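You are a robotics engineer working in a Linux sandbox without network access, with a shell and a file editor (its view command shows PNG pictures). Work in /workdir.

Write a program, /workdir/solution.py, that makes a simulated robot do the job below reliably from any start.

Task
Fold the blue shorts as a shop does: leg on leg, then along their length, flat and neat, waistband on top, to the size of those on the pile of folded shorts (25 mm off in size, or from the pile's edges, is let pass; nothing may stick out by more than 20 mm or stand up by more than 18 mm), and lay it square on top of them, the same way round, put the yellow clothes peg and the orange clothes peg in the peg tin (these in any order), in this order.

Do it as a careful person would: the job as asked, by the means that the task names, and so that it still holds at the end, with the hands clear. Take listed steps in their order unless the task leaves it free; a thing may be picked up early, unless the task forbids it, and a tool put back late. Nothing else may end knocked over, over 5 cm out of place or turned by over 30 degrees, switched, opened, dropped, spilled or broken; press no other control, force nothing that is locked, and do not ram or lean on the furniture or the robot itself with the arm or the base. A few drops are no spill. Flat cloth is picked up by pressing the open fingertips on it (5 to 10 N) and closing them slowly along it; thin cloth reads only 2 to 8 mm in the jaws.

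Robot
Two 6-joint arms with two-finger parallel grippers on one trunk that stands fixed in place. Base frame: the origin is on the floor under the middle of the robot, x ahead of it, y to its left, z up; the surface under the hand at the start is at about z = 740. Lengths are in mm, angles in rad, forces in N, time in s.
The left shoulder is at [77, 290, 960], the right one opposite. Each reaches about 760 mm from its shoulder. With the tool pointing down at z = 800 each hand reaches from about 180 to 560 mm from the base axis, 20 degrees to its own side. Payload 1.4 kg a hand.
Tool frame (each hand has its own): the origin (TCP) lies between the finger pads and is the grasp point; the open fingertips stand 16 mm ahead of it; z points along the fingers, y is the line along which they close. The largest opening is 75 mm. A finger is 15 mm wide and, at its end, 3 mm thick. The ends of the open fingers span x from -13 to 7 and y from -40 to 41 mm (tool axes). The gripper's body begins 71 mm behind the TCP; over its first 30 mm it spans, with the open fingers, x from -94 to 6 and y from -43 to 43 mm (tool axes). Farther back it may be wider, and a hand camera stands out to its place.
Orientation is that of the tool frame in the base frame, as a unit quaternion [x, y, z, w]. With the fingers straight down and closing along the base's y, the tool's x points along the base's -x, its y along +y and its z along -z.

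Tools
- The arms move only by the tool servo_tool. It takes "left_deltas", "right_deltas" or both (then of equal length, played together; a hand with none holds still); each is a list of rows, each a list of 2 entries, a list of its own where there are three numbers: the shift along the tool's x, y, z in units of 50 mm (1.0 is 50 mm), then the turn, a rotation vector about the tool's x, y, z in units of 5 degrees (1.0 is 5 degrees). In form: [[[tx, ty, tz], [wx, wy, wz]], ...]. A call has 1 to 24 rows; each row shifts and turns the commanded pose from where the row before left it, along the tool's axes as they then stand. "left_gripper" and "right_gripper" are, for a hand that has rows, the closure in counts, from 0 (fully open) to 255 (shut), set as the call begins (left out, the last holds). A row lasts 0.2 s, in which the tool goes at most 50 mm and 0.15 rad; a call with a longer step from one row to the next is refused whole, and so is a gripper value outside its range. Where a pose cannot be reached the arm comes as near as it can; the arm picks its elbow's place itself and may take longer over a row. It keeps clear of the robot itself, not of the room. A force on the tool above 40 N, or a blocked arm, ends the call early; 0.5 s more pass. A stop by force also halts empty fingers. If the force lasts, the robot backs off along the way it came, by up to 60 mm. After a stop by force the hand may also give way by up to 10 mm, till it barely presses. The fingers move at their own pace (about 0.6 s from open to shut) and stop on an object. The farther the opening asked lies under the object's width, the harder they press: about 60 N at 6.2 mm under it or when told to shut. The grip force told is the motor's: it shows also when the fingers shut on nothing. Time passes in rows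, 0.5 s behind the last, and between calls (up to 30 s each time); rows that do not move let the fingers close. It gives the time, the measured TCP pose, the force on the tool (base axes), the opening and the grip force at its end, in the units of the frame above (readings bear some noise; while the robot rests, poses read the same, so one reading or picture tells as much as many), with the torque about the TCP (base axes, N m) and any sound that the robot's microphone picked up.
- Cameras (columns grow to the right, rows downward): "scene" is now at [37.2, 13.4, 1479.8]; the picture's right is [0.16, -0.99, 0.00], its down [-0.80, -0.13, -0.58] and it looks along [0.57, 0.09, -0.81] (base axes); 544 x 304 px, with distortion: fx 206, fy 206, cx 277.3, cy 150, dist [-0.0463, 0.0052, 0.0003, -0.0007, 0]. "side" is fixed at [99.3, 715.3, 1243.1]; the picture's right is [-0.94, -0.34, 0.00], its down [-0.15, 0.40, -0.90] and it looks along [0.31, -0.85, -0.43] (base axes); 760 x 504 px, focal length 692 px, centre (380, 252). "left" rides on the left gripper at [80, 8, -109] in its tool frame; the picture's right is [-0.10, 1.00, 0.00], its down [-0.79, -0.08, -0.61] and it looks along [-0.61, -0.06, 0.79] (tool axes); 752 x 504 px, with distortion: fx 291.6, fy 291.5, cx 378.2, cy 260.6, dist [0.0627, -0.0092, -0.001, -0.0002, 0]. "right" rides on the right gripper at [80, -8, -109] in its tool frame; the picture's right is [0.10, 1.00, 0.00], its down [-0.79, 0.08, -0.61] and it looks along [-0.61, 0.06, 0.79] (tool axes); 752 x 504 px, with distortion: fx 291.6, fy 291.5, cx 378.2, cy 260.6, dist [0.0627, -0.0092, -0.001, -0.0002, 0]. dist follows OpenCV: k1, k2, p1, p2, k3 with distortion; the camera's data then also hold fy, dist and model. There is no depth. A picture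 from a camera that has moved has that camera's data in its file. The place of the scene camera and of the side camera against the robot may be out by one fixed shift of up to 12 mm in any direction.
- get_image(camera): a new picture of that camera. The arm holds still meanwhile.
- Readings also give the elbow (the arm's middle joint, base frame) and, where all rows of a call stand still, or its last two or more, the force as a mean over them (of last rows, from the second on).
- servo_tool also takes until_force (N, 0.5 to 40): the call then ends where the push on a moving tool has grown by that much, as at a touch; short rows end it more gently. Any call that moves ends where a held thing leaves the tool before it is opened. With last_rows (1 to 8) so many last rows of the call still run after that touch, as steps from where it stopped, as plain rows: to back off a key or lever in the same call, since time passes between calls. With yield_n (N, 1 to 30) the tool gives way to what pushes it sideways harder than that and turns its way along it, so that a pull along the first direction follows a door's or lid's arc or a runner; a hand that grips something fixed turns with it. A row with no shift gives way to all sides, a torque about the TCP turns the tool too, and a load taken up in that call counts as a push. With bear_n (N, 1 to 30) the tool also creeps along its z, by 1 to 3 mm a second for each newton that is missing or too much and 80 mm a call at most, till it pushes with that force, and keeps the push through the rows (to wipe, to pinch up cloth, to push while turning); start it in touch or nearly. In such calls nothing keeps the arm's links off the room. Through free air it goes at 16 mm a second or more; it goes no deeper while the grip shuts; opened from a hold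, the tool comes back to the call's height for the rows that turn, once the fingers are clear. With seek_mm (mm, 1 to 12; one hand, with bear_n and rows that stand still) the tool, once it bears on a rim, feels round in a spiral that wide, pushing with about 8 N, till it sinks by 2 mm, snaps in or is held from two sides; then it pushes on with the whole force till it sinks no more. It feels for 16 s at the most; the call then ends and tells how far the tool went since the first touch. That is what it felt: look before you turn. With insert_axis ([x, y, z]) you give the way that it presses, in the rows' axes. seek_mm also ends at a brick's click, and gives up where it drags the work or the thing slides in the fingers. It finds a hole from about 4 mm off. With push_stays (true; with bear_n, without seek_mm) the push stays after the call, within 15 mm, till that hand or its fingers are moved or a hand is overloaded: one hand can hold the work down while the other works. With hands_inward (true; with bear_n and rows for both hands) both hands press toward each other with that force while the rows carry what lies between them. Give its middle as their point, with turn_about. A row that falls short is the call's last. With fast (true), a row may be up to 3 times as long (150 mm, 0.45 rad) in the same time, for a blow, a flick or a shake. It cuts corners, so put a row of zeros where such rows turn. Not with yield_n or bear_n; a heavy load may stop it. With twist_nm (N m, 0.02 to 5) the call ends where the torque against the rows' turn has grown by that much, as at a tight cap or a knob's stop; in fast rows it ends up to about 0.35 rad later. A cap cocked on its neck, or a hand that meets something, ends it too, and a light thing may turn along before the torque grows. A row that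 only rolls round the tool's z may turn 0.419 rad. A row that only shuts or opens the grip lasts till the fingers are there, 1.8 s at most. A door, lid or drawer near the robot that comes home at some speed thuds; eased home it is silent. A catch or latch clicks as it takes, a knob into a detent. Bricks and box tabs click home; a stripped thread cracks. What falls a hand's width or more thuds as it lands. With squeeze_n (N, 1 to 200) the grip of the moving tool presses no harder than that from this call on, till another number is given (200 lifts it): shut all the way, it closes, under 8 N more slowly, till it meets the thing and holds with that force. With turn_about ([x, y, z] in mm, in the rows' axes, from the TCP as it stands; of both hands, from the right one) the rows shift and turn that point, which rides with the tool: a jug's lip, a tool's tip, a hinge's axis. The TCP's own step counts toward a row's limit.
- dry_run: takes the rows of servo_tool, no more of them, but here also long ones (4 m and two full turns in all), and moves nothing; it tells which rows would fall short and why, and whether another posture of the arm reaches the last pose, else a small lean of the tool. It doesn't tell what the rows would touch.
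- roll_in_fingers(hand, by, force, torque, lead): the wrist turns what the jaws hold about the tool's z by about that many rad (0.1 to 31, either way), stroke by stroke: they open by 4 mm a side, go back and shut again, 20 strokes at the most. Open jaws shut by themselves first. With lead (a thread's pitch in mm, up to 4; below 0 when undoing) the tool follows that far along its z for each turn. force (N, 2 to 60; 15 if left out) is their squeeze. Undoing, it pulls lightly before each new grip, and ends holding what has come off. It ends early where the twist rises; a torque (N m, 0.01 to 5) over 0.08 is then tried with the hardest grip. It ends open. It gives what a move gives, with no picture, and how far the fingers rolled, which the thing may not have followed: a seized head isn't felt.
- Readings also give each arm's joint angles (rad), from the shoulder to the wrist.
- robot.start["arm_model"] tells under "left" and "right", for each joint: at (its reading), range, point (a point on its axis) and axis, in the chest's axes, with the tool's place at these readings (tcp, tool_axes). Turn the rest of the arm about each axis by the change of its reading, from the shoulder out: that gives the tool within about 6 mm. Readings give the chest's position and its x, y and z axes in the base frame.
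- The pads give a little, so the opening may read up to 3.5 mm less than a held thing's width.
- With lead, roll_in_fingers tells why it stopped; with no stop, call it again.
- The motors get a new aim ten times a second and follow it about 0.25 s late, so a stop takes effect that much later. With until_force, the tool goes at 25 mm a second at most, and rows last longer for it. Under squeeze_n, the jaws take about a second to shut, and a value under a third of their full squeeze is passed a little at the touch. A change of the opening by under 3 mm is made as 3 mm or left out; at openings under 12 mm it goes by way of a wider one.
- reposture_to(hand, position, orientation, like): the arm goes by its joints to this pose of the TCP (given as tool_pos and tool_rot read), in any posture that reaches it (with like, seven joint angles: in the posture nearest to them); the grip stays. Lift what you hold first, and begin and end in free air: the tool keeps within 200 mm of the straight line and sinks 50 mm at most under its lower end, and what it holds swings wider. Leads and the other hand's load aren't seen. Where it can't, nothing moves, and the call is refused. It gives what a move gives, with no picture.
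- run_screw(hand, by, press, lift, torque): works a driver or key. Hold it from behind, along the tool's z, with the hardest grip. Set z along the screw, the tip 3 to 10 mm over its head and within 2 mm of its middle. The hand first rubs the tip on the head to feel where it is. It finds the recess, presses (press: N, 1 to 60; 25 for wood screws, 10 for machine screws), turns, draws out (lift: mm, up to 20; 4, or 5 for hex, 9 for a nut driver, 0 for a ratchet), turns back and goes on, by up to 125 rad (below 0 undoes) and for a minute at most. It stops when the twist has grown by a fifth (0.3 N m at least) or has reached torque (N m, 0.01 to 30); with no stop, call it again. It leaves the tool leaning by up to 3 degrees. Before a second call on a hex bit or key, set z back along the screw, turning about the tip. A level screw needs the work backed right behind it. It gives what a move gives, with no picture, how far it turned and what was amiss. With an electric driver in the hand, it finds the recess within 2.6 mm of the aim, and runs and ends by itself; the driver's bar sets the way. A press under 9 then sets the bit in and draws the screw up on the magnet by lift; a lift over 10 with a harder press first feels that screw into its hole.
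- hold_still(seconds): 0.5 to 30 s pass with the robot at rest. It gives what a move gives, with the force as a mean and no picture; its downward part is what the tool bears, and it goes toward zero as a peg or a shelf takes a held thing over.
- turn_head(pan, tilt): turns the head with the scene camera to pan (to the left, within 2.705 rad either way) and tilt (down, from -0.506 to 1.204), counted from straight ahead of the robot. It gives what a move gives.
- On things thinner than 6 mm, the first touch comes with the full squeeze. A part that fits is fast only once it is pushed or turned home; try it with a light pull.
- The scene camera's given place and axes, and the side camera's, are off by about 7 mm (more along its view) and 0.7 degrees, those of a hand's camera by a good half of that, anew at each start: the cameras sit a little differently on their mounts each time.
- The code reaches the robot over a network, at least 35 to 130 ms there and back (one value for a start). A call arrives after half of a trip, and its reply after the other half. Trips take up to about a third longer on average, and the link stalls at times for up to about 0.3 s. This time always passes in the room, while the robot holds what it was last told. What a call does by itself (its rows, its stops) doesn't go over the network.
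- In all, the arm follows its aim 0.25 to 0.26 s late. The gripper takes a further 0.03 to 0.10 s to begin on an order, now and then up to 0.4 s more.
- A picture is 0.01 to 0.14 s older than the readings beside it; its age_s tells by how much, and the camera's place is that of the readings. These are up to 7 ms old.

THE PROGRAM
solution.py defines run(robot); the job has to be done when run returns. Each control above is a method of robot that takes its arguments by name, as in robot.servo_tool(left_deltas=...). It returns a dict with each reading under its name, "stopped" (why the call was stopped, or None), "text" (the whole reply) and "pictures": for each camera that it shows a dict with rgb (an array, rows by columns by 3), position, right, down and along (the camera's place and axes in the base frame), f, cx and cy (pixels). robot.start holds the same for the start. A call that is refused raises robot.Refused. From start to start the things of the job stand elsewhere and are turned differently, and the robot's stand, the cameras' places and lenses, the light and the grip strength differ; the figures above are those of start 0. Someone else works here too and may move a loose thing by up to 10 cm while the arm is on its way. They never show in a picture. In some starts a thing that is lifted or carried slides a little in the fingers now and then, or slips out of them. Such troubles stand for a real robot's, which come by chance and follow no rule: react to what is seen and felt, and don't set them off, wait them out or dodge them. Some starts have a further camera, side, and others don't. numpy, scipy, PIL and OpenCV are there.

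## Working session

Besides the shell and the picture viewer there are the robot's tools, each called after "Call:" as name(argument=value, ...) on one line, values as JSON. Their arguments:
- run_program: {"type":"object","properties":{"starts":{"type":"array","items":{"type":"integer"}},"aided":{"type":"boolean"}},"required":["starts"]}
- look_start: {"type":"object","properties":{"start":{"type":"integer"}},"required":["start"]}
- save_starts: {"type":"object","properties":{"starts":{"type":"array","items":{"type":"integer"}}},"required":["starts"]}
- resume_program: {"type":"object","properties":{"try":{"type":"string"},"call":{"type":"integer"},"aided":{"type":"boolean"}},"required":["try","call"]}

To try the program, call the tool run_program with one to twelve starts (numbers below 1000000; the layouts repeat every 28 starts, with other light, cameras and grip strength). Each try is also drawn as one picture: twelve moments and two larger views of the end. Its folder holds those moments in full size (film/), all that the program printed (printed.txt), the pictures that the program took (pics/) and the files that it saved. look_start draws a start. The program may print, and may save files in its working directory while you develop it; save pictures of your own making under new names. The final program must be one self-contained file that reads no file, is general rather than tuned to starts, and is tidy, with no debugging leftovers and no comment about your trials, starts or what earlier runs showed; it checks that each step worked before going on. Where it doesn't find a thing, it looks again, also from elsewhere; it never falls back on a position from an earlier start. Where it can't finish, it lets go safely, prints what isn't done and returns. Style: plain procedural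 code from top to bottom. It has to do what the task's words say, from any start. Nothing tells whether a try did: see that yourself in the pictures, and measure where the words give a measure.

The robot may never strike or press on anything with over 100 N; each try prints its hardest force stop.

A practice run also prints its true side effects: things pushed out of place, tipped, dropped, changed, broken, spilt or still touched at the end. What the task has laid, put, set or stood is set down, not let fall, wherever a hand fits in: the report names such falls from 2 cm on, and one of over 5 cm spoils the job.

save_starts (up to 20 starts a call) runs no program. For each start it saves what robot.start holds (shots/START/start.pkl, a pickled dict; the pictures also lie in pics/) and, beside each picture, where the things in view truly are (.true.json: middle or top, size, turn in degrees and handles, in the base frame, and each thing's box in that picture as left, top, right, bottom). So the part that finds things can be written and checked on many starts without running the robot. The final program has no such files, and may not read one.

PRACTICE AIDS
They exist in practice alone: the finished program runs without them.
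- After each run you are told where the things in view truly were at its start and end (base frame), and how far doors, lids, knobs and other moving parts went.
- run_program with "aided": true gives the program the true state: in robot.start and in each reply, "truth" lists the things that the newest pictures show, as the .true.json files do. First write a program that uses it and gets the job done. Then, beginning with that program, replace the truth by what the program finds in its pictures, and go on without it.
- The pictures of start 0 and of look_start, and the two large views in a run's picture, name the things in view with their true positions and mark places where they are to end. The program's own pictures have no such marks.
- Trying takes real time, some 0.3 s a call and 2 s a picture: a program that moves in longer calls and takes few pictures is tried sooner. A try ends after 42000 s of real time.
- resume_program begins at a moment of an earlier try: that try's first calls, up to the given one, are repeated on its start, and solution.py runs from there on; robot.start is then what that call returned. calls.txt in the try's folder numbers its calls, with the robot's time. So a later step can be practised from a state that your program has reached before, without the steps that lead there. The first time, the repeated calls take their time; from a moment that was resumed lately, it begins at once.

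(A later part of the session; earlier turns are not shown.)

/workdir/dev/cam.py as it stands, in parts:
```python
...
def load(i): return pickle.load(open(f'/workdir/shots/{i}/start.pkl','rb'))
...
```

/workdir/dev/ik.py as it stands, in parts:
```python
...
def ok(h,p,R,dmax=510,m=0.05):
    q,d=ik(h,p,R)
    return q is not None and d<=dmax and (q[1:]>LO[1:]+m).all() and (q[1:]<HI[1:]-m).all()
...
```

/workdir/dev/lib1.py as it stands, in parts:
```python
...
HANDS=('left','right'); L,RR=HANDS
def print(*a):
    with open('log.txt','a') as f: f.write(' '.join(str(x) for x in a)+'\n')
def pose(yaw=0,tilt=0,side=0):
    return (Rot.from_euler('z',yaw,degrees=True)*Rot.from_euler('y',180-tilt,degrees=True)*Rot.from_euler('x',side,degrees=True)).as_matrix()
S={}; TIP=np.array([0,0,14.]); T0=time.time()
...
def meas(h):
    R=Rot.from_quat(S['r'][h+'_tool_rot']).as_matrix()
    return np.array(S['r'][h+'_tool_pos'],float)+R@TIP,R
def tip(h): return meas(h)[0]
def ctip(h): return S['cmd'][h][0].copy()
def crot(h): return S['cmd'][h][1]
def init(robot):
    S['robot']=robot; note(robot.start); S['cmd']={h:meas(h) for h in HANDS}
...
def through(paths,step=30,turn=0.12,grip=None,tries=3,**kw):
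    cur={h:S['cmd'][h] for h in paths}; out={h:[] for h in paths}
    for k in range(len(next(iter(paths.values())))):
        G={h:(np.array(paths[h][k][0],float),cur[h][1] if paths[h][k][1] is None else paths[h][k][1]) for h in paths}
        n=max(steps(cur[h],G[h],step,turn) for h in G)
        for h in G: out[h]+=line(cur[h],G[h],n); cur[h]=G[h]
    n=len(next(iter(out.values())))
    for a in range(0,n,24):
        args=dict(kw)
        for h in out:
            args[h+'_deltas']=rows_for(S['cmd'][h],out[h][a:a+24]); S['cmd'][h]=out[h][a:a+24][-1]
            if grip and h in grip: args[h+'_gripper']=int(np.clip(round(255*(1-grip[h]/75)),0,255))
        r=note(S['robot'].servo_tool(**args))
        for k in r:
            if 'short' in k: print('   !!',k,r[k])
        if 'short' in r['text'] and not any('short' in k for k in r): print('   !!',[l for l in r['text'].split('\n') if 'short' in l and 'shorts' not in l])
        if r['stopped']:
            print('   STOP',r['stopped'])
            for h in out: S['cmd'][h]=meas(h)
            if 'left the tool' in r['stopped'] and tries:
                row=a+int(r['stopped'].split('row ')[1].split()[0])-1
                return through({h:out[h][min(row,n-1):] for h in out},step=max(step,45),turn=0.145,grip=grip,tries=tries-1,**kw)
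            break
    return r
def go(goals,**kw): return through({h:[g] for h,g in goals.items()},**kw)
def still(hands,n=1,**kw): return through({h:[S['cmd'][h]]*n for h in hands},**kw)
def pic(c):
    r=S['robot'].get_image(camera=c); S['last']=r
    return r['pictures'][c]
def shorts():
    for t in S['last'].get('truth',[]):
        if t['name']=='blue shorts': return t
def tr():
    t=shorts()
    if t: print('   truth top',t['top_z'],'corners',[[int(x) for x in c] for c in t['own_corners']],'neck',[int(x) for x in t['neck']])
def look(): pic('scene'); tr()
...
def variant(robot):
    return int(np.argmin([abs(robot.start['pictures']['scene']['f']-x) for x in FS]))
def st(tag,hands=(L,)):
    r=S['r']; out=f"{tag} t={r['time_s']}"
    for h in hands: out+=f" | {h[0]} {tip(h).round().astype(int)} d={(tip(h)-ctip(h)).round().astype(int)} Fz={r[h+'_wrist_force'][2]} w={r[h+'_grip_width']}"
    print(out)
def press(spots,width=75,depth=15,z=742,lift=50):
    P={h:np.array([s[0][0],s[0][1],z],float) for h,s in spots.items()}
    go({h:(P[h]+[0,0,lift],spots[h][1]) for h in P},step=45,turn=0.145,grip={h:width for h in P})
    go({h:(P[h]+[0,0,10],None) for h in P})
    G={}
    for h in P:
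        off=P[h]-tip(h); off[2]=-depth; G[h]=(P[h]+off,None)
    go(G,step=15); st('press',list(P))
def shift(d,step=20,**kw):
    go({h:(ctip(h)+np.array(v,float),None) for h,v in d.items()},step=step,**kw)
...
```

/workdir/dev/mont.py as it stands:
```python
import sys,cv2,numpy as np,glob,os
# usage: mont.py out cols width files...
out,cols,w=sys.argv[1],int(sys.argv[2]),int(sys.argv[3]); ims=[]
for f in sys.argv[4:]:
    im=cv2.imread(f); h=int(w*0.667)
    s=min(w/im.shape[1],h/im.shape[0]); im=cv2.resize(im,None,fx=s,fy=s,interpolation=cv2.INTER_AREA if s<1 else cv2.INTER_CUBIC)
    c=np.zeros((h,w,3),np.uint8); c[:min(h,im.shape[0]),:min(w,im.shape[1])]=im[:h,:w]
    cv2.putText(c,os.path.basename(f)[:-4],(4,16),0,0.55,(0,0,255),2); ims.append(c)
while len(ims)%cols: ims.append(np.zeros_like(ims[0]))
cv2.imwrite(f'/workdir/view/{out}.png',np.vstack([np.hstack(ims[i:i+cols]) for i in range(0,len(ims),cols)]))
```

```bash
cd /workdir/dev; python3 - <<'E'
import pickle,re
LAY=pickle.load(open('lay.pkl','rb'))
s=open('lib1.py').read()
s=s.replace("""        for k in r:
            if 'short' in k: print('   !!',k,r[k])
        if 'short' in r['text'] and not any('short' in k for k in r): print('   !!',[l for l in r['text'].split('\\n') if 'short' in l and 'shorts' not in l])
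""","""        for h in out:
            if h+' hand out of reach' in r['text']:
                t=r['text']; k=t.find(h+' hand out of reach'); print('   !!',t[k:k+260].split('\\n')[0])
                m=meas(h)
                if np.linalg.norm(m[0]-ctip(h))>15 or Rot.from_matrix(m[1].T@crot(h)).magnitude()>0.1: S['cmd'][h]=m
""")
s=re.sub(r"FS=\[.*?\n","FS="+str([round(LAY[i]['f'],2) for i in range(28)])+"\n",s)
s+='''
def thing(n):
    for t in S['last'].get('truth',[]):
        if t['name']==n and 'centre' in t: return t
def settle(goals,z=True):
    G={}
    for h,p in goals.items():
        e=np.array(p,float)-tip(h)
        if not z: e[2]=0
        G[h]=(ctip(h)+np.clip(e,-25,25),None)
    go(G)
def width(h): return S['r'][h+'_grip_width']
def Rz(a): return Rot.from_euler('z',a,degrees=True).as_matrix()
def Ry(a): return Rot.from_euler('y',a,degrees=True).as_matrix()
def dirv(a): return np.array([np.cos(np.radians(a)),np.sin(np.radians(a)),0])
'''
open('lib2.py','w').write(s)
print(sorted(round(LAY[i]['f'],2) for i in range(28)))
E
cat > e5.py <<'E'
def frame():
    c=np.array(shorts()['own_corners']); a=np.degrees(np.arctan2(*(c[3]-c[0])[1::-1]))-np.degrees(np.arctan2(122,479))
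    o=c[0]+317*dirv(a+90); o[2]=0
    return o,a
def fold1(o,kind):
    u,v,w,y1,y2={'A':(20,282,40,0,0),'B':(25,272,50,0,0),'C':(22,285,40,45,-45),'D':(20,293,40,90,-90)}[kind]
    for k in range(3):
        press({L:((o[0]+u+8*k,o[1]+v-8*k),pose(y1,0))},width=w+5*k)
        for g in (14,0): still([L],grip={L:g})
        st('close')
        if width(L)>2.5: break
        still([L],grip={L:w}); shift({L:(0,0,50)})
    pic(L)
    inner=np.array([u,v,0])+w/2*dirv(y1-90)
    a=ctip(L); b=o+inner*[1,-1,1]; pts=[]
    for s in np.linspace(0,1,17)[1:]:
        h=70*min(1,np.sqrt(s/0.15),np.sqrt((1.02-s)/0.12))
        p=a+(b-a)*s+[80*np.sin(np.pi*s)**0.8,0,0]; p[2]=745+h
        pts.append((p,pose(y1+(y2-y1)*s**0.8,0)))
    through({L:pts},step=25); st('arc')
    settle({L:(b[0],b[1],755)}); st('end'); pic(L)
    still([L],grip={L:35}); shift({L:(0,0,50)}); pic(L)
    through({L:[([330,200,950],pose(-30,10)),([300,430,960],pose(-30,10))]},step=48,turn=0.145)
def fold2(o,a,pile,yaw,w,tl,tr_,phi,slope):
    V={L:38,RR:252}; B={L:pose(-90,tl),RR:pose(85,tr_)}
    P={h:o+202*dirv(a)-V[h]*dirv(a+90) for h in HANDS}
    go({h:(P[h]+[0,(60 if h==L else -60),900],Rz(a)@B[h]) for h in HANDS},step=48,turn=0.145,grip={h:w for h in HANDS})
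    press({h:(P[h][:2],Rz(a)@B[h]) for h in HANDS},width=w,z=744)
    for g in (20,0): still(HANDS,grip={h:g for h in HANDS})
    st('close',HANDS); pic(L); pic(RR)
    def at(c,z,a,ph): return {h:(np.array([c[0],c[1],z])+(145-V[h])*dirv(a+90),Rz(a)@Ry(-ph)@B[h]) for h in HANDS}
    def path(L_,**kw): through({h:[at(*q)[h] for q in L_] for h in HANDS},**kw)
    c0=(P[L]+P[RR])/2
    path([(c0,800,a,0),(c0+[10,0,0],1030,a,30)],step=25); st('hang',HANDS); pic('side'); pic('scene'); tr()
    f=dirv(yaw); end=np.array([pile[0],pile[1],0])+(-139+w/2-5)*f+(158-145)*dirv(yaw+90)
    Wl=278-w/2; top=772+Wl+15
    far=max([d for d in range(0,260,5) if all(ok(h,at(end+d*f,top,yaw,80)[h][0]-14*at(end,top,yaw,80)[h][1][:,2],at(end,top,yaw,80)[h][1],dmax=503) for h in HANDS)],default=0)
    far=min(far,Wl-10); print('far',far,'end',end)
    path([(end+far*f,top+15,yaw,80)],step=25); still(HANDS,3); st('over',HANDS); pic('side')
    back=end+(far-Wl*slope)*f
    if far-Wl*slope>0: back=end
    zend=795
    mid=(end+far*f+back)/2
    path([(end+far*f,top-10,yaw,80),(mid,(top-10+zend)/2,yaw,65)],step=15); st('mid',HANDS); pic('side')
    path([(back,zend+10,yaw,phi)],step=15); st('down',HANDS); pic('side'); pic('scene'); tr()
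    path([(end,zend-5,yaw,phi)],step=10)
    settle({h:at(end,783,yaw,phi)[h][0] for h in HANDS}); st('end',HANDS); pic('side'); pic(L); pic(RR)
    still(HANDS,grip={h:22 for h in HANDS})
    shift({h:-55*f+[0,0,25] for h in HANDS},step=15); shift({h:(-20,0,80) for h in HANDS},step=40); pic(L); pic(RR)
    go({L:([300,330,980],pose(-60,20)),RR:([220,-520,1000],pose(20,10))},step=48,turn=0.145)
    look(); pic('side')
VAR={0:('A',75,30,15,45,1),13:('B',50,30,15,45,1),22:('C',75,30,15,45,1),27:('D',50,30,15,45,1),
     5:('A',50,30,15,45,1),7:('B',75,30,15,45,1),18:('C',50,15,10,45,1),19:('D',75,15,10,45,1),
     3:('A',75,30,10,45,0.8),17:('B',60,30,10,45,1),20:('C',60,30,10,45,1.15),12:('D',60,30,10,45,1)}
def run(robot):
    init(robot); v=variant(robot); print('start',v,VAR[v])
    robot.turn_head(pan=0.3,tilt=1.05)
    go({L:([300,480,950],pose(20,0)),RR:([220,-520,1000],pose(20,10))},step=48,turn=0.145)
    look(); o,a=frame(); t=thing('folded red shorts'); pile=t['centre']; yaw=(t['yaw']+180)%180-90
    print('frame',o,a,'pile',pile,yaw)
    fold1(o,VAR[v][0]); look(); o,a=frame(); print('frame',o,a)
    fold2(o,a,pile,yaw,*VAR[v][1:])
E
sed -n '3,4p;8,27p' ik.py > ikpart.py; cat lib2.py ikpart.py e5.py > ../solution.py; python3 -c "
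import sys; sys.path.insert(0,'/workdir'); import solution"; cat ikpart.py | head -5
```

```text
[204.7, 206.0, 206.0, 208.5, 216.0, 216.2, 218.3, 218.8, 219.7, 220.4, 221.3, 225.0, 225.9, 227.9, 229.3, 230.2, 231.4, 233.5, 236.9, 238.0, 248.6, 256.5, 257.3, 261.2, 264.3, 264.8, 273.1, 273.2]
BASE={'left':np.array([60.,300.,960.]),'right':np.array([60.,-300.,960.])}
LO=np.array([-2.583,-1.536,0.035,-1.536,0.035,-2.059]); HI=np.array([3.019,2.059,3.054,1.536,3.107,2.059])
def ik(h,p,R):
    w=np.asarray(p)-166.3*R[:,2]-44.1*R[:,0]-BASE[h]
    az=np.arctan2(w[1],w[0]); e=np.array([np.cos(az),np.sin(az),0]); n=np.array([-e[1],e[0],0])
```

```bash
cd /workdir/dev; python3 -c "
import pickle
L=pickle.load(open('lay.pkl','rb')); print([i for i in L if abs(L[i]['f']-206)<.05])"
```

```text
[0, 2]
```

Call:
run_program(starts=[0,13,22,27,5,7,18,19,3,17,20,12], aided=true)

```text
start 0: the program crashed; ended at 3 s after 3 calls; force stops 0; side effects: none; picture: runs/008_start0/film.png
truly, at the start (base frame, mm): blue shorts middle [503.0, 260.0, 743.0], its own corners (two of the hem, then the upper outer ends) [[265.0, -57.0, 746.0], [265.0, 577.0, 746.0], [745.0, 458.0, 747.0], [744.0, 65.0, 750.0]], the middle of its top edge [745.0, 260.0, 743.0], 100% lying open; yellow clothes peg middle [325.0, -98.0, 748.0], turned -11.0 degrees; peg tin top [324.0, -249.0, 744.0], turned -90.0 degrees; orange clothes peg middle [333.0, -160.0, 748.0], turned 8.0 degrees; peg tin middle [324.0, -249.0, 765.0], turned -90.0 degrees; folded red shorts middle [547.0, -245.0, 764.0], turned -89.0 degrees; folded beige shorts middle [540.0, -239.0, 748.0], turned -91.0 degrees; red stopper middle [393.0, -445.0, 785.0], turned -90.0 degrees; green stopper middle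 [445.0, -445.0, 785.0], turned -90.0 degrees; mustard lid middle [506.0, -445.0, 774.0], turned -90.0 degrees; cruet post middle [565.0, -445.0, 806.0], turned -90.0 degrees; mustard pot middle [385.0, -555.0, 762.0], turned -90.0 degrees
truly, at the end (base frame, mm): blue shorts middle [503.0, 260.0, 743.0], its own corners (two of the hem, then the upper outer ends) [[265.0, -57.0, 746.0], [265.0, 577.0, 746.0], [745.0, 458.0, 747.0], [744.0, 65.0, 750.0]], the middle of its top edge [745.0, 260.0, 743.0], 100% lying open; yellow clothes peg middle [325.0, -98.0, 748.0], turned -11.0 degrees; peg tin top [324.0, -249.0, 744.0], turned -90.0 degrees; orange clothes peg middle [333.0, -160.0, 748.0], turned 8.0 degrees; red stopper middle [393.0, -445.0, 785.0], turned -90.0 degrees; mustard pot middle [385.0, -555.0, 762.0], turned -90.0 degrees; blue liner middle [385.0, -635.0, 767.0], turned -90.0 degrees; green stopper middle [445.0, -445.0, 785.0], turned -90.0 degrees; mustard lid middle [506.0, -445.0, 774.0], turned -90.0 degrees; peg tin middle [324.0, -249.0, 765.0], turned -90.0 degrees; gallery plate middle [525.0, -582.0, 748.0], turned -90.0 degrees; cruet post middle [565.0, -445.0, 806.0], turned -90.0 degrees
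Traceback (most recent call last):
  File "solution.py", line 188, in run
    look(); o,a=frame(); t=thing('folded red shorts'); pile=t['centre']; yaw=(t['yaw']+180)%180-90
                                                            ~^^^^^^^^^^
TypeError: 'NoneType' object is not subscriptable

start 13: the program crashed; ended at 4 s after 3 calls; force stops 0; side effects: none; picture: runs/008_start13/film.png
truly, at the start (base frame, mm): blue shorts middle [503.0, 260.0, 743.0], its own corners (two of the hem, then the upper outer ends) [[265.0, -57.0, 746.0], [265.0, 577.0, 746.0], [745.0, 458.0, 747.0], [744.0, 65.0, 750.0]], the middle of its top edge [745.0, 260.0, 743.0], 100% lying open; yellow clothes peg middle [308.0, -74.0, 748.0], turned -1.0 degrees; peg tin top [340.0, -263.0, 744.0], turned -88.0 degrees; orange clothes peg middle [308.0, -130.0, 748.0], turned 4.0 degrees; peg tin middle [340.0, -263.0, 765.0], turned -88.0 degrees; folded red shorts middle [565.0, -228.0, 764.0], turned -86.0 degrees; folded beige shorts middle [558.0, -222.0, 748.0], turned -88.0 degrees; red stopper middle [393.0, -445.0, 785.0], turned -90.0 degrees; green stopper middle [445.0, -445.0, 785.0], turned -90.0 degrees; mustard lid middle [506.0, -445.0, 774.0], turned -90.0 degrees; cruet post middle [565.0, -445.0, 806.0], turned -90.0 degrees
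truly, at the end (base frame, mm): blue shorts middle [503.0, 260.0, 743.0], its own corners (two of the hem, then the upper outer ends) [[265.0, -57.0, 746.0], [265.0, 577.0, 746.0], [745.0, 458.0, 747.0], [744.0, 65.0, 750.0]], the middle of its top edge [745.0, 260.0, 743.0], 100% lying open; yellow clothes peg middle [308.0, -74.0, 748.0], turned -1.0 degrees; peg tin top [340.0, -263.0, 744.0], turned -88.0 degrees; orange clothes peg middle [308.0, -130.0, 748.0], turned 4.0 degrees; red stopper middle [393.0, -445.0, 785.0], turned -90.0 degrees; mustard pot middle [385.0, -555.0, 762.0], turned -90.0 degrees; blue liner middle [385.0, -635.0, 767.0], turned -90.0 degrees; green stopper middle [445.0, -445.0, 785.0], turned -90.0 degrees; mustard lid middle [506.0, -445.0, 774.0], turned -90.0 degrees; peg tin middle [340.0, -263.0, 765.0], turned -88.0 degrees; cruet post middle [565.0, -445.0, 806.0], turned -90.0 degrees; gallery plate middle [525.0, -582.0, 748.0], turned -90.0 degrees
Traceback (most recent call last):
  File "solution.py", line 188, in run
    look(); o,a=frame(); t=thing('folded red shorts'); pile=t['centre']; yaw=(t['yaw']+180)%180-90
                                                            ~^^^^^^^^^^
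TypeError: 'NoneType' object is not subscriptable

start 22: the program crashed; ended at 4 s after 3 calls; force stops 0; side effects: none; picture: runs/008_start22/film.png
truly, at the start (base frame, mm): blue shorts middle [503.0, 210.0, 743.0], its own corners (two of the hem, then the upper outer ends) [[265.0, -107.0, 746.0], [265.0, 527.0, 746.0], [745.0, 408.0, 747.0], [744.0, 15.0, 750.0]], the middle of its top edge [745.0, 210.0, 743.0], 100% lying open; yellow clothes peg middle [304.0, -153.0, 748.0], turned 7.0 degrees; peg tin top [329.0, -354.0, 744.0], turned -87.0 degrees; orange clothes peg middle [344.0, -215.0, 748.0], turned 18.0 degrees; peg tin middle [329.0, -354.0, 765.0], turned -87.0 degrees; folded red shorts middle [550.0, -271.0, 764.0], turned -88.0 degrees; folded beige shorts middle [543.0, -265.0, 748.0], turned -90.0 degrees; red stopper middle [393.0, -495.0, 785.0], turned -90.0 degrees; green stopper middle [445.0, -495.0, 785.0], turned -90.0 degrees; mustard lid middle [506.0, -495.0, 774.0], turned -90.0 degrees; cruet post middle [565.0, -495.0, 806.0], turned -90.0 degrees; mustard pot middle [385.0, -605.0, 762.0], turned -90.0 degrees
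truly, at the end (base frame, mm): blue shorts middle [503.0, 210.0, 743.0], its own corners (two of the hem, then the upper outer ends) [[265.0, -107.0, 746.0], [265.0, 527.0, 746.0], [745.0, 408.0, 747.0], [744.0, 15.0, 750.0]], the middle of its top edge [745.0, 210.0, 743.0], 100% lying open; yellow clothes peg middle [304.0, -153.0, 748.0], turned 7.0 degrees; peg tin top [329.0, -354.0, 744.0], turned -87.0 degrees; orange clothes peg middle [344.0, -215.0, 748.0], turned 18.0 degrees; red stopper middle [393.0, -495.0, 785.0], turned -90.0 degrees; mustard pot middle [385.0, -605.0, 762.0], turned -90.0 degrees; green stopper middle [445.0, -495.0, 785.0], turned -90.0 degrees; peg tin middle [329.0, -354.0, 765.0], turned -87.0 degrees; blue liner middle [385.0, -685.0, 767.0], turned -90.0 degrees; mustard lid middle [506.0, -495.0, 774.0], turned -90.0 degrees; cruet post middle [565.0, -495.0, 806.0], turned -90.0 degrees; gallery plate middle [525.0, -632.0, 748.0], turned -90.0 degrees
Traceback (most recent call last):
  File "solution.py", line 188, in run
    look(); o,a=frame(); t=thing('folded red shorts'); pile=t['centre']; yaw=(t['yaw']+180)%180-90
                                                            ~^^^^^^^^^^
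TypeError: 'NoneType' object is not subscriptable

start 27: the program crashed; ended at 4 s after 3 calls; force stops 0; side effects: none; picture: runs/008_start27/film.png
truly, at the start (base frame, mm): blue shorts middle [503.0, 210.0, 743.0], its own corners (two of the hem, then the upper outer ends) [[265.0, -107.0, 746.0], [265.0, 527.0, 746.0], [745.0, 408.0, 747.0], [744.0, 15.0, 750.0]], the middle of its top edge [745.0, 210.0, 743.0], 100% lying open; yellow clothes peg middle [326.0, -130.0, 748.0], turned -4.0 degrees; peg tin top [334.0, -337.0, 744.0], turned -116.0 degrees; orange clothes peg middle [331.0, -222.0, 748.0], turned -4.0 degrees; peg tin middle [334.0, -337.0, 765.0], turned -116.0 degrees; folded red shorts middle [571.0, -278.0, 764.0], turned -90.0 degrees; folded beige shorts middle [564.0, -273.0, 748.0], turned -92.0 degrees; red stopper middle [393.0, -495.0, 785.0], turned -90.0 degrees; green stopper middle [445.0, -495.0, 785.0], turned -90.0 degrees; mustard lid middle [506.0, -495.0, 774.0], turned -90.0 degrees; cruet post middle [565.0, -495.0, 806.0], turned -90.0 degrees; mustard pot middle [385.0, -605.0, 762.0], turned -90.0 degrees
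truly, at the end (base frame, mm): blue shorts middle [503.0, 210.0, 743.0], its own corners (two of the hem, then the upper outer ends) [[265.0, -107.0, 746.0], [265.0, 527.0, 746.0], [745.0, 408.0, 747.0], [744.0, 15.0, 750.0]], the middle of its top edge [745.0, 210.0, 743.0], 100% lying open; yellow clothes peg middle [326.0, -130.0, 748.0], turned -4.0 degrees; peg tin top [334.0, -337.0, 744.0], turned -116.0 degrees; orange clothes peg middle [331.0, -222.0, 748.0], turned -4.0 degrees; red stopper middle [393.0, -495.0, 785.0], turned -90.0 degrees; mustard pot middle [385.0, -605.0, 762.0], turned -90.0 degrees; green stopper middle [445.0, -495.0, 785.0], turned -90.0 degrees; peg tin middle [334.0, -337.0, 765.0], turned -116.0 degrees; blue liner middle [385.0, -685.0, 767.0], turned -90.0 degrees; mustard lid middle [506.0, -495.0, 774.0], turned -90.0 degrees; cruet post middle [565.0, -495.0, 806.0], turned -90.0 degrees; gallery plate middle [525.0, -632.0, 748.0], turned -90.0 degrees
Traceback (most recent call last):
  File "solution.py", line 188, in run
    look(); o,a=frame(); t=thing('folded red shorts'); pile=t['centre']; yaw=(t['yaw']+180)%180-90
                                                            ~^^^^^^^^^^
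TypeError: 'NoneType' object is not subscriptable

start 5: the program crashed; ended at 4 s after 3 calls; force stops 0; side effects: none; picture: runs/008_start5/film.png
truly, at the start (base frame, mm): blue shorts middle [503.0, 260.0, 743.0], its own corners (two of the hem, then the upper outer ends) [[265.0, -57.0, 746.0], [265.0, 577.0, 746.0], [745.0, 458.0, 747.0], [744.0, 65.0, 750.0]], the middle of its top edge [745.0, 260.0, 743.0], 100% lying open; yellow clothes peg middle [318.0, -84.0, 748.0], turned 16.0 degrees; peg tin top [367.0, -267.0, 744.0], turned -98.0 degrees; orange clothes peg middle [300.0, -142.0, 748.0], turned 10.0 degrees; peg tin middle [367.0, -267.0, 765.0], turned -98.0 degrees; red stopper middle [393.0, -445.0, 785.0], turned -90.0 degrees; folded red shorts middle [618.0, -214.0, 764.0], turned -84.0 degrees; folded beige shorts middle [612.0, -209.0, 748.0], turned -87.0 degrees; green stopper middle [445.0, -445.0, 785.0], turned -90.0 degrees; mustard lid middle [506.0, -445.0, 774.0], turned -90.0 degrees; cruet post middle [565.0, -445.0, 806.0], turned -90.0 degrees
truly, at the end (base frame, mm): blue shorts middle [503.0, 260.0, 743.0], its own corners (two of the hem, then the upper outer ends) [[265.0, -57.0, 746.0], [265.0, 577.0, 746.0], [745.0, 458.0, 747.0], [744.0, 65.0, 750.0]], the middle of its top edge [745.0, 260.0, 743.0], 100% lying open; yellow clothes peg middle [318.0, -84.0, 748.0], turned 16.0 degrees; peg tin top [367.0, -267.0, 744.0], turned -98.0 degrees; orange clothes peg middle [300.0, -142.0, 748.0], turned 10.0 degrees; red stopper middle [393.0, -445.0, 785.0], turned -90.0 degrees; mustard pot middle [385.0, -555.0, 762.0], turned -90.0 degrees; blue liner middle [385.0, -635.0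, 767.0], turned -90.0 degrees; green stopper middle [445.0, -445.0, 785.0], turned -90.0 degrees; mustard lid middle [506.0, -445.0, 774.0], turned -90.0 degrees; peg tin middle [367.0, -267.0, 765.0], turned -98.0 degrees; cruet post middle [565.0, -445.0, 806.0], turned -90.0 degrees; gallery plate middle [525.0, -582.0, 748.0], turned -90.0 degrees
Traceback (most recent call last):
  File "solution.py", line 188, in run
    look(); o,a=frame(); t=thing('folded red shorts'); pile=t['centre']; yaw=(t['yaw']+180)%180-90
                                                            ~^^^^^^^^^^
TypeError: 'NoneType' object is not subscriptable

start 7: the program crashed; ended at 3 s after 3 calls; force stops 0; side effects: none; picture: runs/008_start7/film.png
truly, at the start (base frame, mm): blue shorts middle [503.0, 210.0, 743.0], its own corners (two of the hem, then the upper outer ends) [[265.0, -107.0, 746.0], [265.0, 527.0, 746.0], [745.0, 408.0, 747.0], [744.0, 15.0, 750.0]], the middle of its top edge [745.0, 210.0, 743.0], 100% lying open; yellow clothes peg middle [345.0, -135.0, 748.0], turned -162.0 degrees; peg tin top [363.0, -318.0, 744.0], turned -57.0 degrees; orange clothes peg middle [349.0, -202.0, 748.0], turned -13.0 degrees; peg tin middle [363.0, -318.0, 765.0], turned -57.0 degrees; folded red shorts middle [614.0, -254.0, 764.0], turned -85.0 degrees; red stopper middle [393.0, -495.0, 785.0], turned -90.0 degrees; folded beige shorts middle [607.0, -249.0, 748.0], turned -87.0 degrees; green stopper middle [445.0, -495.0, 785.0], turned -90.0 degrees; mustard lid middle [506.0, -495.0, 774.0], turned -90.0 degrees
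truly, at the end (base frame, mm): blue shorts middle [503.0, 210.0, 743.0], its own corners (two of the hem, then the upper outer ends) [[265.0, -107.0, 746.0], [265.0, 527.0, 746.0], [745.0, 408.0, 747.0], [744.0, 15.0, 750.0]], the middle of its top edge [745.0, 210.0, 743.0], 100% lying open; yellow clothes peg middle [345.0, -135.0, 748.0], turned -162.0 degrees; peg tin top [363.0, -318.0, 744.0], turned -57.0 degrees; orange clothes peg middle [349.0, -202.0, 748.0], turned -13.0 degrees; red stopper middle [393.0, -495.0, 785.0], turned -90.0 degrees; mustard pot middle [385.0, -605.0, 762.0], turned -90.0 degrees; green stopper middle [445.0, -495.0, 785.0], turned -90.0 degrees; blue liner middle [385.0, -685.0, 767.0], turned -90.0 degrees; peg tin middle [363.0, -318.0, 765.0], turned -57.0 degrees; mustard lid middle [506.0, -495.0, 774.0], turned -90.0 degrees; cruet post middle [565.0, -495.0, 806.0], turned -90.0 degrees; gallery plate middle [525.0, -632.0, 748.0], turned -90.0 degrees
Traceback (most recent call last):
  File "solution.py", line 188, in run
    look(); o,a=frame(); t=thing('folded red shorts'); pile=t['centre']; yaw=(t['yaw']+180)%180-90
                                                            ~^^^^^^^^^^
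TypeError: 'NoneType' object is not subscriptable

start 18: the program crashed; ended at 4 s after 3 calls; force stops 0; side effects: none; picture: runs/008_start18/film.png
truly, at the start (base frame, mm): blue shorts middle [503.0, 210.0, 743.0], its own corners (two of the hem, then the upper outer ends) [[265.0, -107.0, 746.0], [265.0, 527.0, 746.0], [745.0, 408.0, 747.0], [744.0, 15.0, 750.0]], the middle of its top edge [745.0, 210.0, 743.0], 100% lying open; yellow clothes peg middle [399.0, -128.0, 748.0], turned 13.0 degrees; peg tin top [381.0, -323.0, 744.0], turned -57.0 degrees; orange clothes peg middle [285.0, -215.0, 748.0], turned -9.0 degrees; peg tin middle [381.0, -323.0, 765.0], turned -57.0 degrees; red stopper middle [393.0, -495.0, 785.0], turned -90.0 degrees; green stopper middle [445.0, -495.0, 785.0], turned -90.0 degrees; folded red shorts middle [621.0, -246.0, 764.0], turned -87.0 degrees; folded beige shorts middle [615.0, -241.0, 748.0], turned -90.0 degrees; mustard lid middle [506.0, -495.0, 774.0], turned -90.0 degrees; cruet post middle [565.0, -495.0, 806.0], turned -90.0 degrees; mustard pot middle [385.0, -605.0, 762.0], turned -90.0 degrees
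truly, at the end (base frame, mm): blue shorts middle [503.0, 210.0, 743.0], its own corners (two of the hem, then the upper outer ends) [[265.0, -107.0, 746.0], [265.0, 527.0, 746.0], [745.0, 408.0, 747.0], [744.0, 15.0, 750.0]], the middle of its top edge [745.0, 210.0, 743.0], 100% lying open; yellow clothes peg middle [399.0, -128.0, 748.0], turned 13.0 degrees; peg tin top [381.0, -323.0, 744.0], turned -57.0 degrees; orange clothes peg middle [285.0, -215.0, 748.0], turned -9.0 degrees; red stopper middle [393.0, -495.0, 785.0], turned -90.0 degrees; mustard pot middle [385.0, -605.0, 762.0], turned -90.0 degrees; green stopper middle [445.0, -495.0, 785.0], turned -90.0 degrees; blue liner middle [385.0, -685.0, 767.0], turned -90.0 degrees; peg tin middle [381.0, -323.0, 765.0], turned -57.0 degrees; mustard lid middle [506.0, -495.0, 774.0], turned -90.0 degrees; cruet post middle [565.0, -495.0, 806.0], turned -90.0 degrees; gallery plate middle [525.0, -632.0, 748.0], turned -90.0 degrees
Traceback (most recent call last):
  File "solution.py", line 188, in run
    look(); o,a=frame(); t=thing('folded red shorts'); pile=t['centre']; yaw=(t['yaw']+180)%180-90
                                                            ~^^^^^^^^^^
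TypeError: 'NoneType' object is not subscriptable

start 19: the program crashed; ended at 3 s after 3 calls; force stops 0; side effects: none; picture: runs/008_start19/film.png
truly, at the start (base frame, mm): blue shorts middle [503.0, 260.0, 743.0], its own corners (two of the hem, then the upper outer ends) [[265.0, -57.0, 746.0], [265.0, 577.0, 746.0], [745.0, 458.0, 747.0], [744.0, 65.0, 750.0]], the middle of its top edge [745.0, 260.0, 743.0], 100% lying open; yellow clothes peg middle [347.0, -91.0, 748.0], turned -3.0 degrees; peg tin top [404.0, -246.0, 744.0], turned -89.0 degrees; orange clothes peg middle [337.0, -153.0, 748.0], turned -22.0 degrees; peg tin middle [404.0, -246.0, 765.0], turned -89.0 degrees; red stopper middle [393.0, -445.0, 785.0], turned -90.0 degrees; green stopper middle [445.0, -445.0, 785.0], turned -90.0 degrees; folded red shorts middle [630.0, -233.0, 764.0], turned -92.0 degrees; folded beige shorts middle [624.0, -227.0, 748.0], turned -94.0 degrees; mustard lid middle [506.0, -445.0, 774.0], turned -90.0 degrees; cruet post middle [565.0, -445.0, 806.0], turned -90.0 degrees; mustard pot middle [385.0, -555.0, 762.0], turned -90.0 degrees
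truly, at the end (base frame, mm): blue shorts middle [503.0, 260.0, 743.0], its own corners (two of the hem, then the upper outer ends) [[265.0, -57.0, 746.0], [265.0, 577.0, 746.0], [745.0, 458.0, 747.0], [744.0, 65.0, 750.0]], the middle of its top edge [745.0, 260.0, 743.0], 100% lying open; yellow clothes peg middle [347.0, -91.0, 748.0], turned -3.0 degrees; peg tin top [404.0, -246.0, 744.0], turned -89.0 degrees; orange clothes peg middle [337.0, -153.0, 748.0], turned -22.0 degrees; red stopper middle [393.0, -445.0, 785.0], turned -90.0 degrees; mustard pot middle [385.0, -555.0, 762.0], turned -90.0 degrees; blue liner middle [385.0, -635.0, 767.0], turned -90.0 degrees; green stopper middle [445.0, -445.0, 785.0], turned -90.0 degrees; mustard lid middle [506.0, -445.0, 774.0], turned -90.0 degrees; peg tin middle [404.0, -246.0, 765.0], turned -89.0 degrees; cruet post middle [565.0, -445.0, 806.0], turned -90.0 degrees; gallery plate middle [525.0, -582.0, 748.0], turned -90.0 degrees
Traceback (most recent call last):
  File "solution.py", line 188, in run
    look(); o,a=frame(); t=thing('folded red shorts'); pile=t['centre']; yaw=(t['yaw']+180)%180-90
                                                            ~^^^^^^^^^^
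TypeError: 'NoneType' object is not subscriptable

start 3: the program crashed; ended at 3 s after 3 calls; force stops 0; side effects: none; picture: runs/008_start3/film.png
truly, at the start (base frame, mm): blue shorts middle [503.0, 210.0, 743.0], its own corners (two of the hem, then the upper outer ends) [[265.0, -107.0, 746.0], [265.0, 527.0, 746.0], [745.0, 408.0, 747.0], [744.0, 15.0, 750.0]], the middle of its top edge [745.0, 210.0, 743.0], 100% lying open; yellow clothes peg middle [245.0, -189.0, 748.0], turned 70.0 degrees; peg tin top [403.0, -329.0, 744.0], turned -86.0 degrees; orange clothes peg middle [386.0, -197.0, 748.0], turned 7.0 degrees; peg tin middle [403.0, -329.0, 765.0], turned -86.0 degrees; red stopper middle [393.0, -495.0, 785.0], turned -90.0 degrees; green stopper middle [445.0, -495.0, 785.0], turned -90.0 degrees; folded red shorts middle [640.0, -256.0, 764.0], turned -87.0 degrees; folded beige shorts middle [633.0, -250.0, 748.0], turned -90.0 degrees; mustard lid middle [506.0, -495.0, 774.0], turned -90.0 degrees; cruet post middle [565.0, -495.0, 806.0], turned -90.0 degrees; mustard pot middle [385.0, -605.0, 762.0], turned -90.0 degrees
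truly, at the end (base frame, mm): blue shorts middle [503.0, 210.0, 743.0], its own corners (two of the hem, then the upper outer ends) [[265.0, -107.0, 746.0], [265.0, 527.0, 746.0], [745.0, 408.0, 747.0], [744.0, 15.0, 750.0]], the middle of its top edge [745.0, 210.0, 743.0], 100% lying open; yellow clothes peg middle [245.0, -189.0, 748.0], turned 70.0 degrees; peg tin top [403.0, -329.0, 744.0], turned -86.0 degrees; orange clothes peg middle [386.0, -197.0, 748.0], turned 7.0 degrees; red stopper middle [393.0, -495.0, 785.0], turned -90.0 degrees; green stopper middle [445.0, -495.0, 785.0], turned -90.0 degrees; mustard pot middle [385.0, -605.0, 762.0], turned -90.0 degrees; blue liner middle [385.0, -685.0, 767.0], turned -90.0 degrees; peg tin middle [403.0, -329.0, 765.0], turned -86.0 degrees; mustard lid middle [506.0, -495.0, 774.0], turned -90.0 degrees; cruet post middle [565.0, -495.0, 806.0], turned -90.0 degrees; gallery plate middle [525.0, -632.0, 748.0], turned -90.0 degrees
Traceback (most recent call last):
  File "solution.py", line 188, in run
    look(); o,a=frame(); t=thing('folded red shorts'); pile=t['centre']; yaw=(t['yaw']+180)%180-90
                                                            ~^^^^^^^^^^
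TypeError: 'NoneType' object is not subscriptable

start 17: the program crashed; ended at 4 s after 3 calls; force stops 0; side effects: none; picture: runs/008_start17/film.png
truly, at the start (base frame, mm): blue shorts middle [503.0, 210.0, 743.0], its own corners (two of the hem, then the upper outer ends) [[265.0, -107.0, 746.0], [265.0, 527.0, 746.0], [745.0, 408.0, 747.0], [744.0, 15.0, 750.0]], the middle of its top edge [745.0, 210.0, 743.0], 100% lying open; yellow clothes peg middle [293.0, -154.0, 748.0], turned 13.0 degrees; peg tin top [338.0, -357.0, 744.0], turned -105.0 degrees; orange clothes peg middle [361.0, -244.0, 748.0], turned -18.0 degrees; peg tin middle [338.0, -357.0, 765.0], turned -105.0 degrees; red stopper middle [393.0, -495.0, 785.0], turned -90.0 degrees; green stopper middle [445.0, -495.0, 785.0], turned -90.0 degrees; folded red shorts middle [622.0, -278.0, 764.0], turned -87.0 degrees; mustard lid middle [506.0, -495.0, 774.0], turned -90.0 degrees; folded beige shorts middle [616.0, -273.0, 748.0], turned -90.0 degrees; cruet post middle [565.0, -495.0, 806.0], turned -90.0 degrees; mustard pot middle [385.0, -605.0, 762.0], turned -90.0 degrees
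truly, at the end (base frame, mm): blue shorts middle [503.0, 210.0, 743.0], its own corners (two of the hem, then the upper outer ends) [[265.0, -107.0, 746.0], [265.0, 527.0, 746.0], [745.0, 408.0, 747.0], [744.0, 15.0, 750.0]], the middle of its top edge [745.0, 210.0, 743.0], 100% lying open; yellow clothes peg middle [293.0, -154.0, 748.0], turned 13.0 degrees; peg tin top [338.0, -357.0, 744.0], turned -105.0 degrees; orange clothes peg middle [361.0, -244.0, 748.0], turned -18.0 degrees; red stopper middle [393.0, -495.0, 785.0], turned -90.0 degrees; mustard pot middle [385.0, -605.0, 762.0], turned -90.0 degrees; green stopper middle [445.0, -495.0, 785.0], turned -90.0 degrees; peg tin middle [338.0, -357.0, 765.0], turned -105.0 degrees; blue liner middle [385.0, -685.0, 767.0], turned -90.0 degrees; mustard lid middle [506.0, -495.0, 774.0], turned -90.0 degrees; cruet post middle [565.0, -495.0, 806.0], turned -90.0 degrees; gallery plate middle [525.0, -632.0, 748.0], turned -90.0 degrees
Traceback (most recent call last):
  File "solution.py", line 188, in run
    look(); o,a=frame(); t=thing('folded red shorts'); pile=t['centre']; yaw=(t['yaw']+180)%180-90
                                                            ~^^^^^^^^^^
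TypeError: 'NoneType' object is not subscriptable

start 20: the program crashed; ended at 4 s after 3 calls; force stops 0; side effects: none; picture: runs/008_start20/film.png
truly, at the start (base frame, mm): blue shorts middle [503.0, 260.0, 743.0], its own corners (two of the hem, then the upper outer ends) [[265.0, -57.0, 746.0], [265.0, 577.0, 746.0], [745.0, 458.0, 747.0], [744.0, 65.0, 750.0]], the middle of its top edge [745.0, 260.0, 743.0], 100% lying open; yellow clothes peg middle [321.0, -96.0, 748.0], turned 6.0 degrees; peg tin top [335.0, -281.0, 744.0], turned -58.0 degrees; orange clothes peg middle [406.0, -152.0, 748.0], turned -1.0 degrees; peg tin middle [335.0, -281.0, 765.0], turned -58.0 degrees; red stopper middle [393.0, -445.0, 785.0], turned -90.0 degrees; green stopper middle [445.0, -445.0, 785.0], turned -90.0 degrees; mustard lid middle [506.0, -445.0, 774.0], turned -90.0 degrees; folded red shorts middle [662.0, -234.0, 764.0], turned -95.0 degrees; folded beige shorts middle [656.0, -228.0, 748.0], turned -97.0 degrees; cruet post middle [565.0, -445.0, 806.0], turned -90.0 degrees
truly, at the end (base frame, mm): blue shorts middle [503.0, 260.0, 743.0], its own corners (two of the hem, then the upper outer ends) [[265.0, -57.0, 746.0], [265.0, 577.0, 746.0], [745.0, 458.0, 747.0], [744.0, 65.0, 750.0]], the middle of its top edge [745.0, 260.0, 743.0], 100% lying open; yellow clothes peg middle [321.0, -96.0, 748.0], turned 6.0 degrees; peg tin top [335.0, -281.0, 744.0], turned -58.0 degrees; orange clothes peg middle [406.0, -152.0, 748.0], turned -1.0 degrees; red stopper middle [393.0, -445.0, 785.0], turned -90.0 degrees; mustard pot middle [385.0, -555.0, 762.0], turned -90.0 degrees; blue liner middle [385.0, -635.0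, 767.0], turned -90.0 degrees; green stopper middle [445.0, -445.0, 785.0], turned -90.0 degrees; peg tin middle [335.0, -281.0, 765.0], turned -58.0 degrees; mustard lid middle [506.0, -445.0, 774.0], turned -90.0 degrees; cruet post middle [565.0, -445.0, 806.0], turned -90.0 degrees; gallery plate middle [525.0, -582.0, 748.0], turned -90.0 degrees
Traceback (most recent call last):
  File "solution.py", line 188, in run
    look(); o,a=frame(); t=thing('folded red shorts'); pile=t['centre']; yaw=(t['yaw']+180)%180-90
                                                            ~^^^^^^^^^^
TypeError: 'NoneType' object is not subscriptable

start 12: the program crashed; ended at 4 s after 3 calls; force stops 0; side effects: none; picture: runs/008_start12/film.png
truly, at the start (base frame, mm): blue shorts middle [553.0, 210.0, 743.0], its own corners (two of the hem, then the upper outer ends) [[315.0, -107.0, 746.0], [315.0, 527.0, 746.0], [795.0, 408.0, 747.0], [794.0, 15.0, 750.0]], the middle of its top edge [795.0, 210.0, 743.0], 100% lying open; yellow clothes peg middle [371.0, -149.0, 748.0], turned 10.0 degrees; peg tin top [377.0, -335.0, 744.0], turned -98.0 degrees; orange clothes peg middle [354.0, -221.0, 748.0], turned -1.0 degrees; peg tin middle [377.0, -335.0, 765.0], turned -98.0 degrees; folded red shorts middle [598.0, -293.0, 764.0], turned -87.0 degrees; folded beige shorts middle [592.0, -288.0, 748.0], turned -90.0 degrees; red stopper middle [443.0, -495.0, 785.0], turned -90.0 degrees; green stopper middle [495.0, -495.0, 785.0], turned -90.0 degrees; mustard lid middle [556.0, -495.0, 774.0], turned -90.0 degrees; cruet post middle [615.0, -495.0, 806.0], turned -90.0 degrees
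truly, at the end (base frame, mm): blue shorts middle [553.0, 210.0, 743.0], its own corners (two of the hem, then the upper outer ends) [[315.0, -107.0, 746.0], [315.0, 527.0, 746.0], [795.0, 408.0, 747.0], [794.0, 15.0, 750.0]], the middle of its top edge [795.0, 210.0, 743.0], 100% lying open; yellow clothes peg middle [371.0, -149.0, 748.0], turned 10.0 degrees; peg tin top [377.0, -335.0, 744.0], turned -98.0 degrees; orange clothes peg middle [354.0, -221.0, 748.0], turned -1.0 degrees; red stopper middle [443.0, -495.0, 785.0], turned -90.0 degrees; mustard pot middle [435.0, -605.0, 762.0], turned -90.0 degrees; peg tin middle [377.0, -335.0, 765.0], turned -98.0 degrees; green stopper middle [495.0, -495.0, 785.0], turned -90.0 degrees; blue liner middle [435.0, -685.0, 767.0], turned -90.0 degrees; mustard lid middle [556.0, -495.0, 774.0], turned -90.0 degrees
Traceback (most recent call last):
  File "solution.py", line 188, in run
    look(); o,a=frame(); t=thing('folded red shorts'); pile=t['centre']; yaw=(t['yaw']+180)%180-90
                                                            ~^^^^^^^^^^
TypeError: 'NoneType' object is not subscriptable
```

```bash
cd /workdir/dev; python3 mont.py a 2 700 ../runs/008_start{0,12}/pics/003_scene.png; ls ../runs/008_start0/pics; python3 -c "
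import json
for s in (0,12):
    import glob
    for f in glob.glob(f'../runs/008_start{s}/pics/*.true.json'): print(f,[t['name'] for t in json.load(open(f))['things']])"
```

```text
000_left.json
000_left.png
000_right.json
000_right.png
000_scene.json
000_scene.png
000_side.json
000_side.png
003_scene.json
003_scene.png
```

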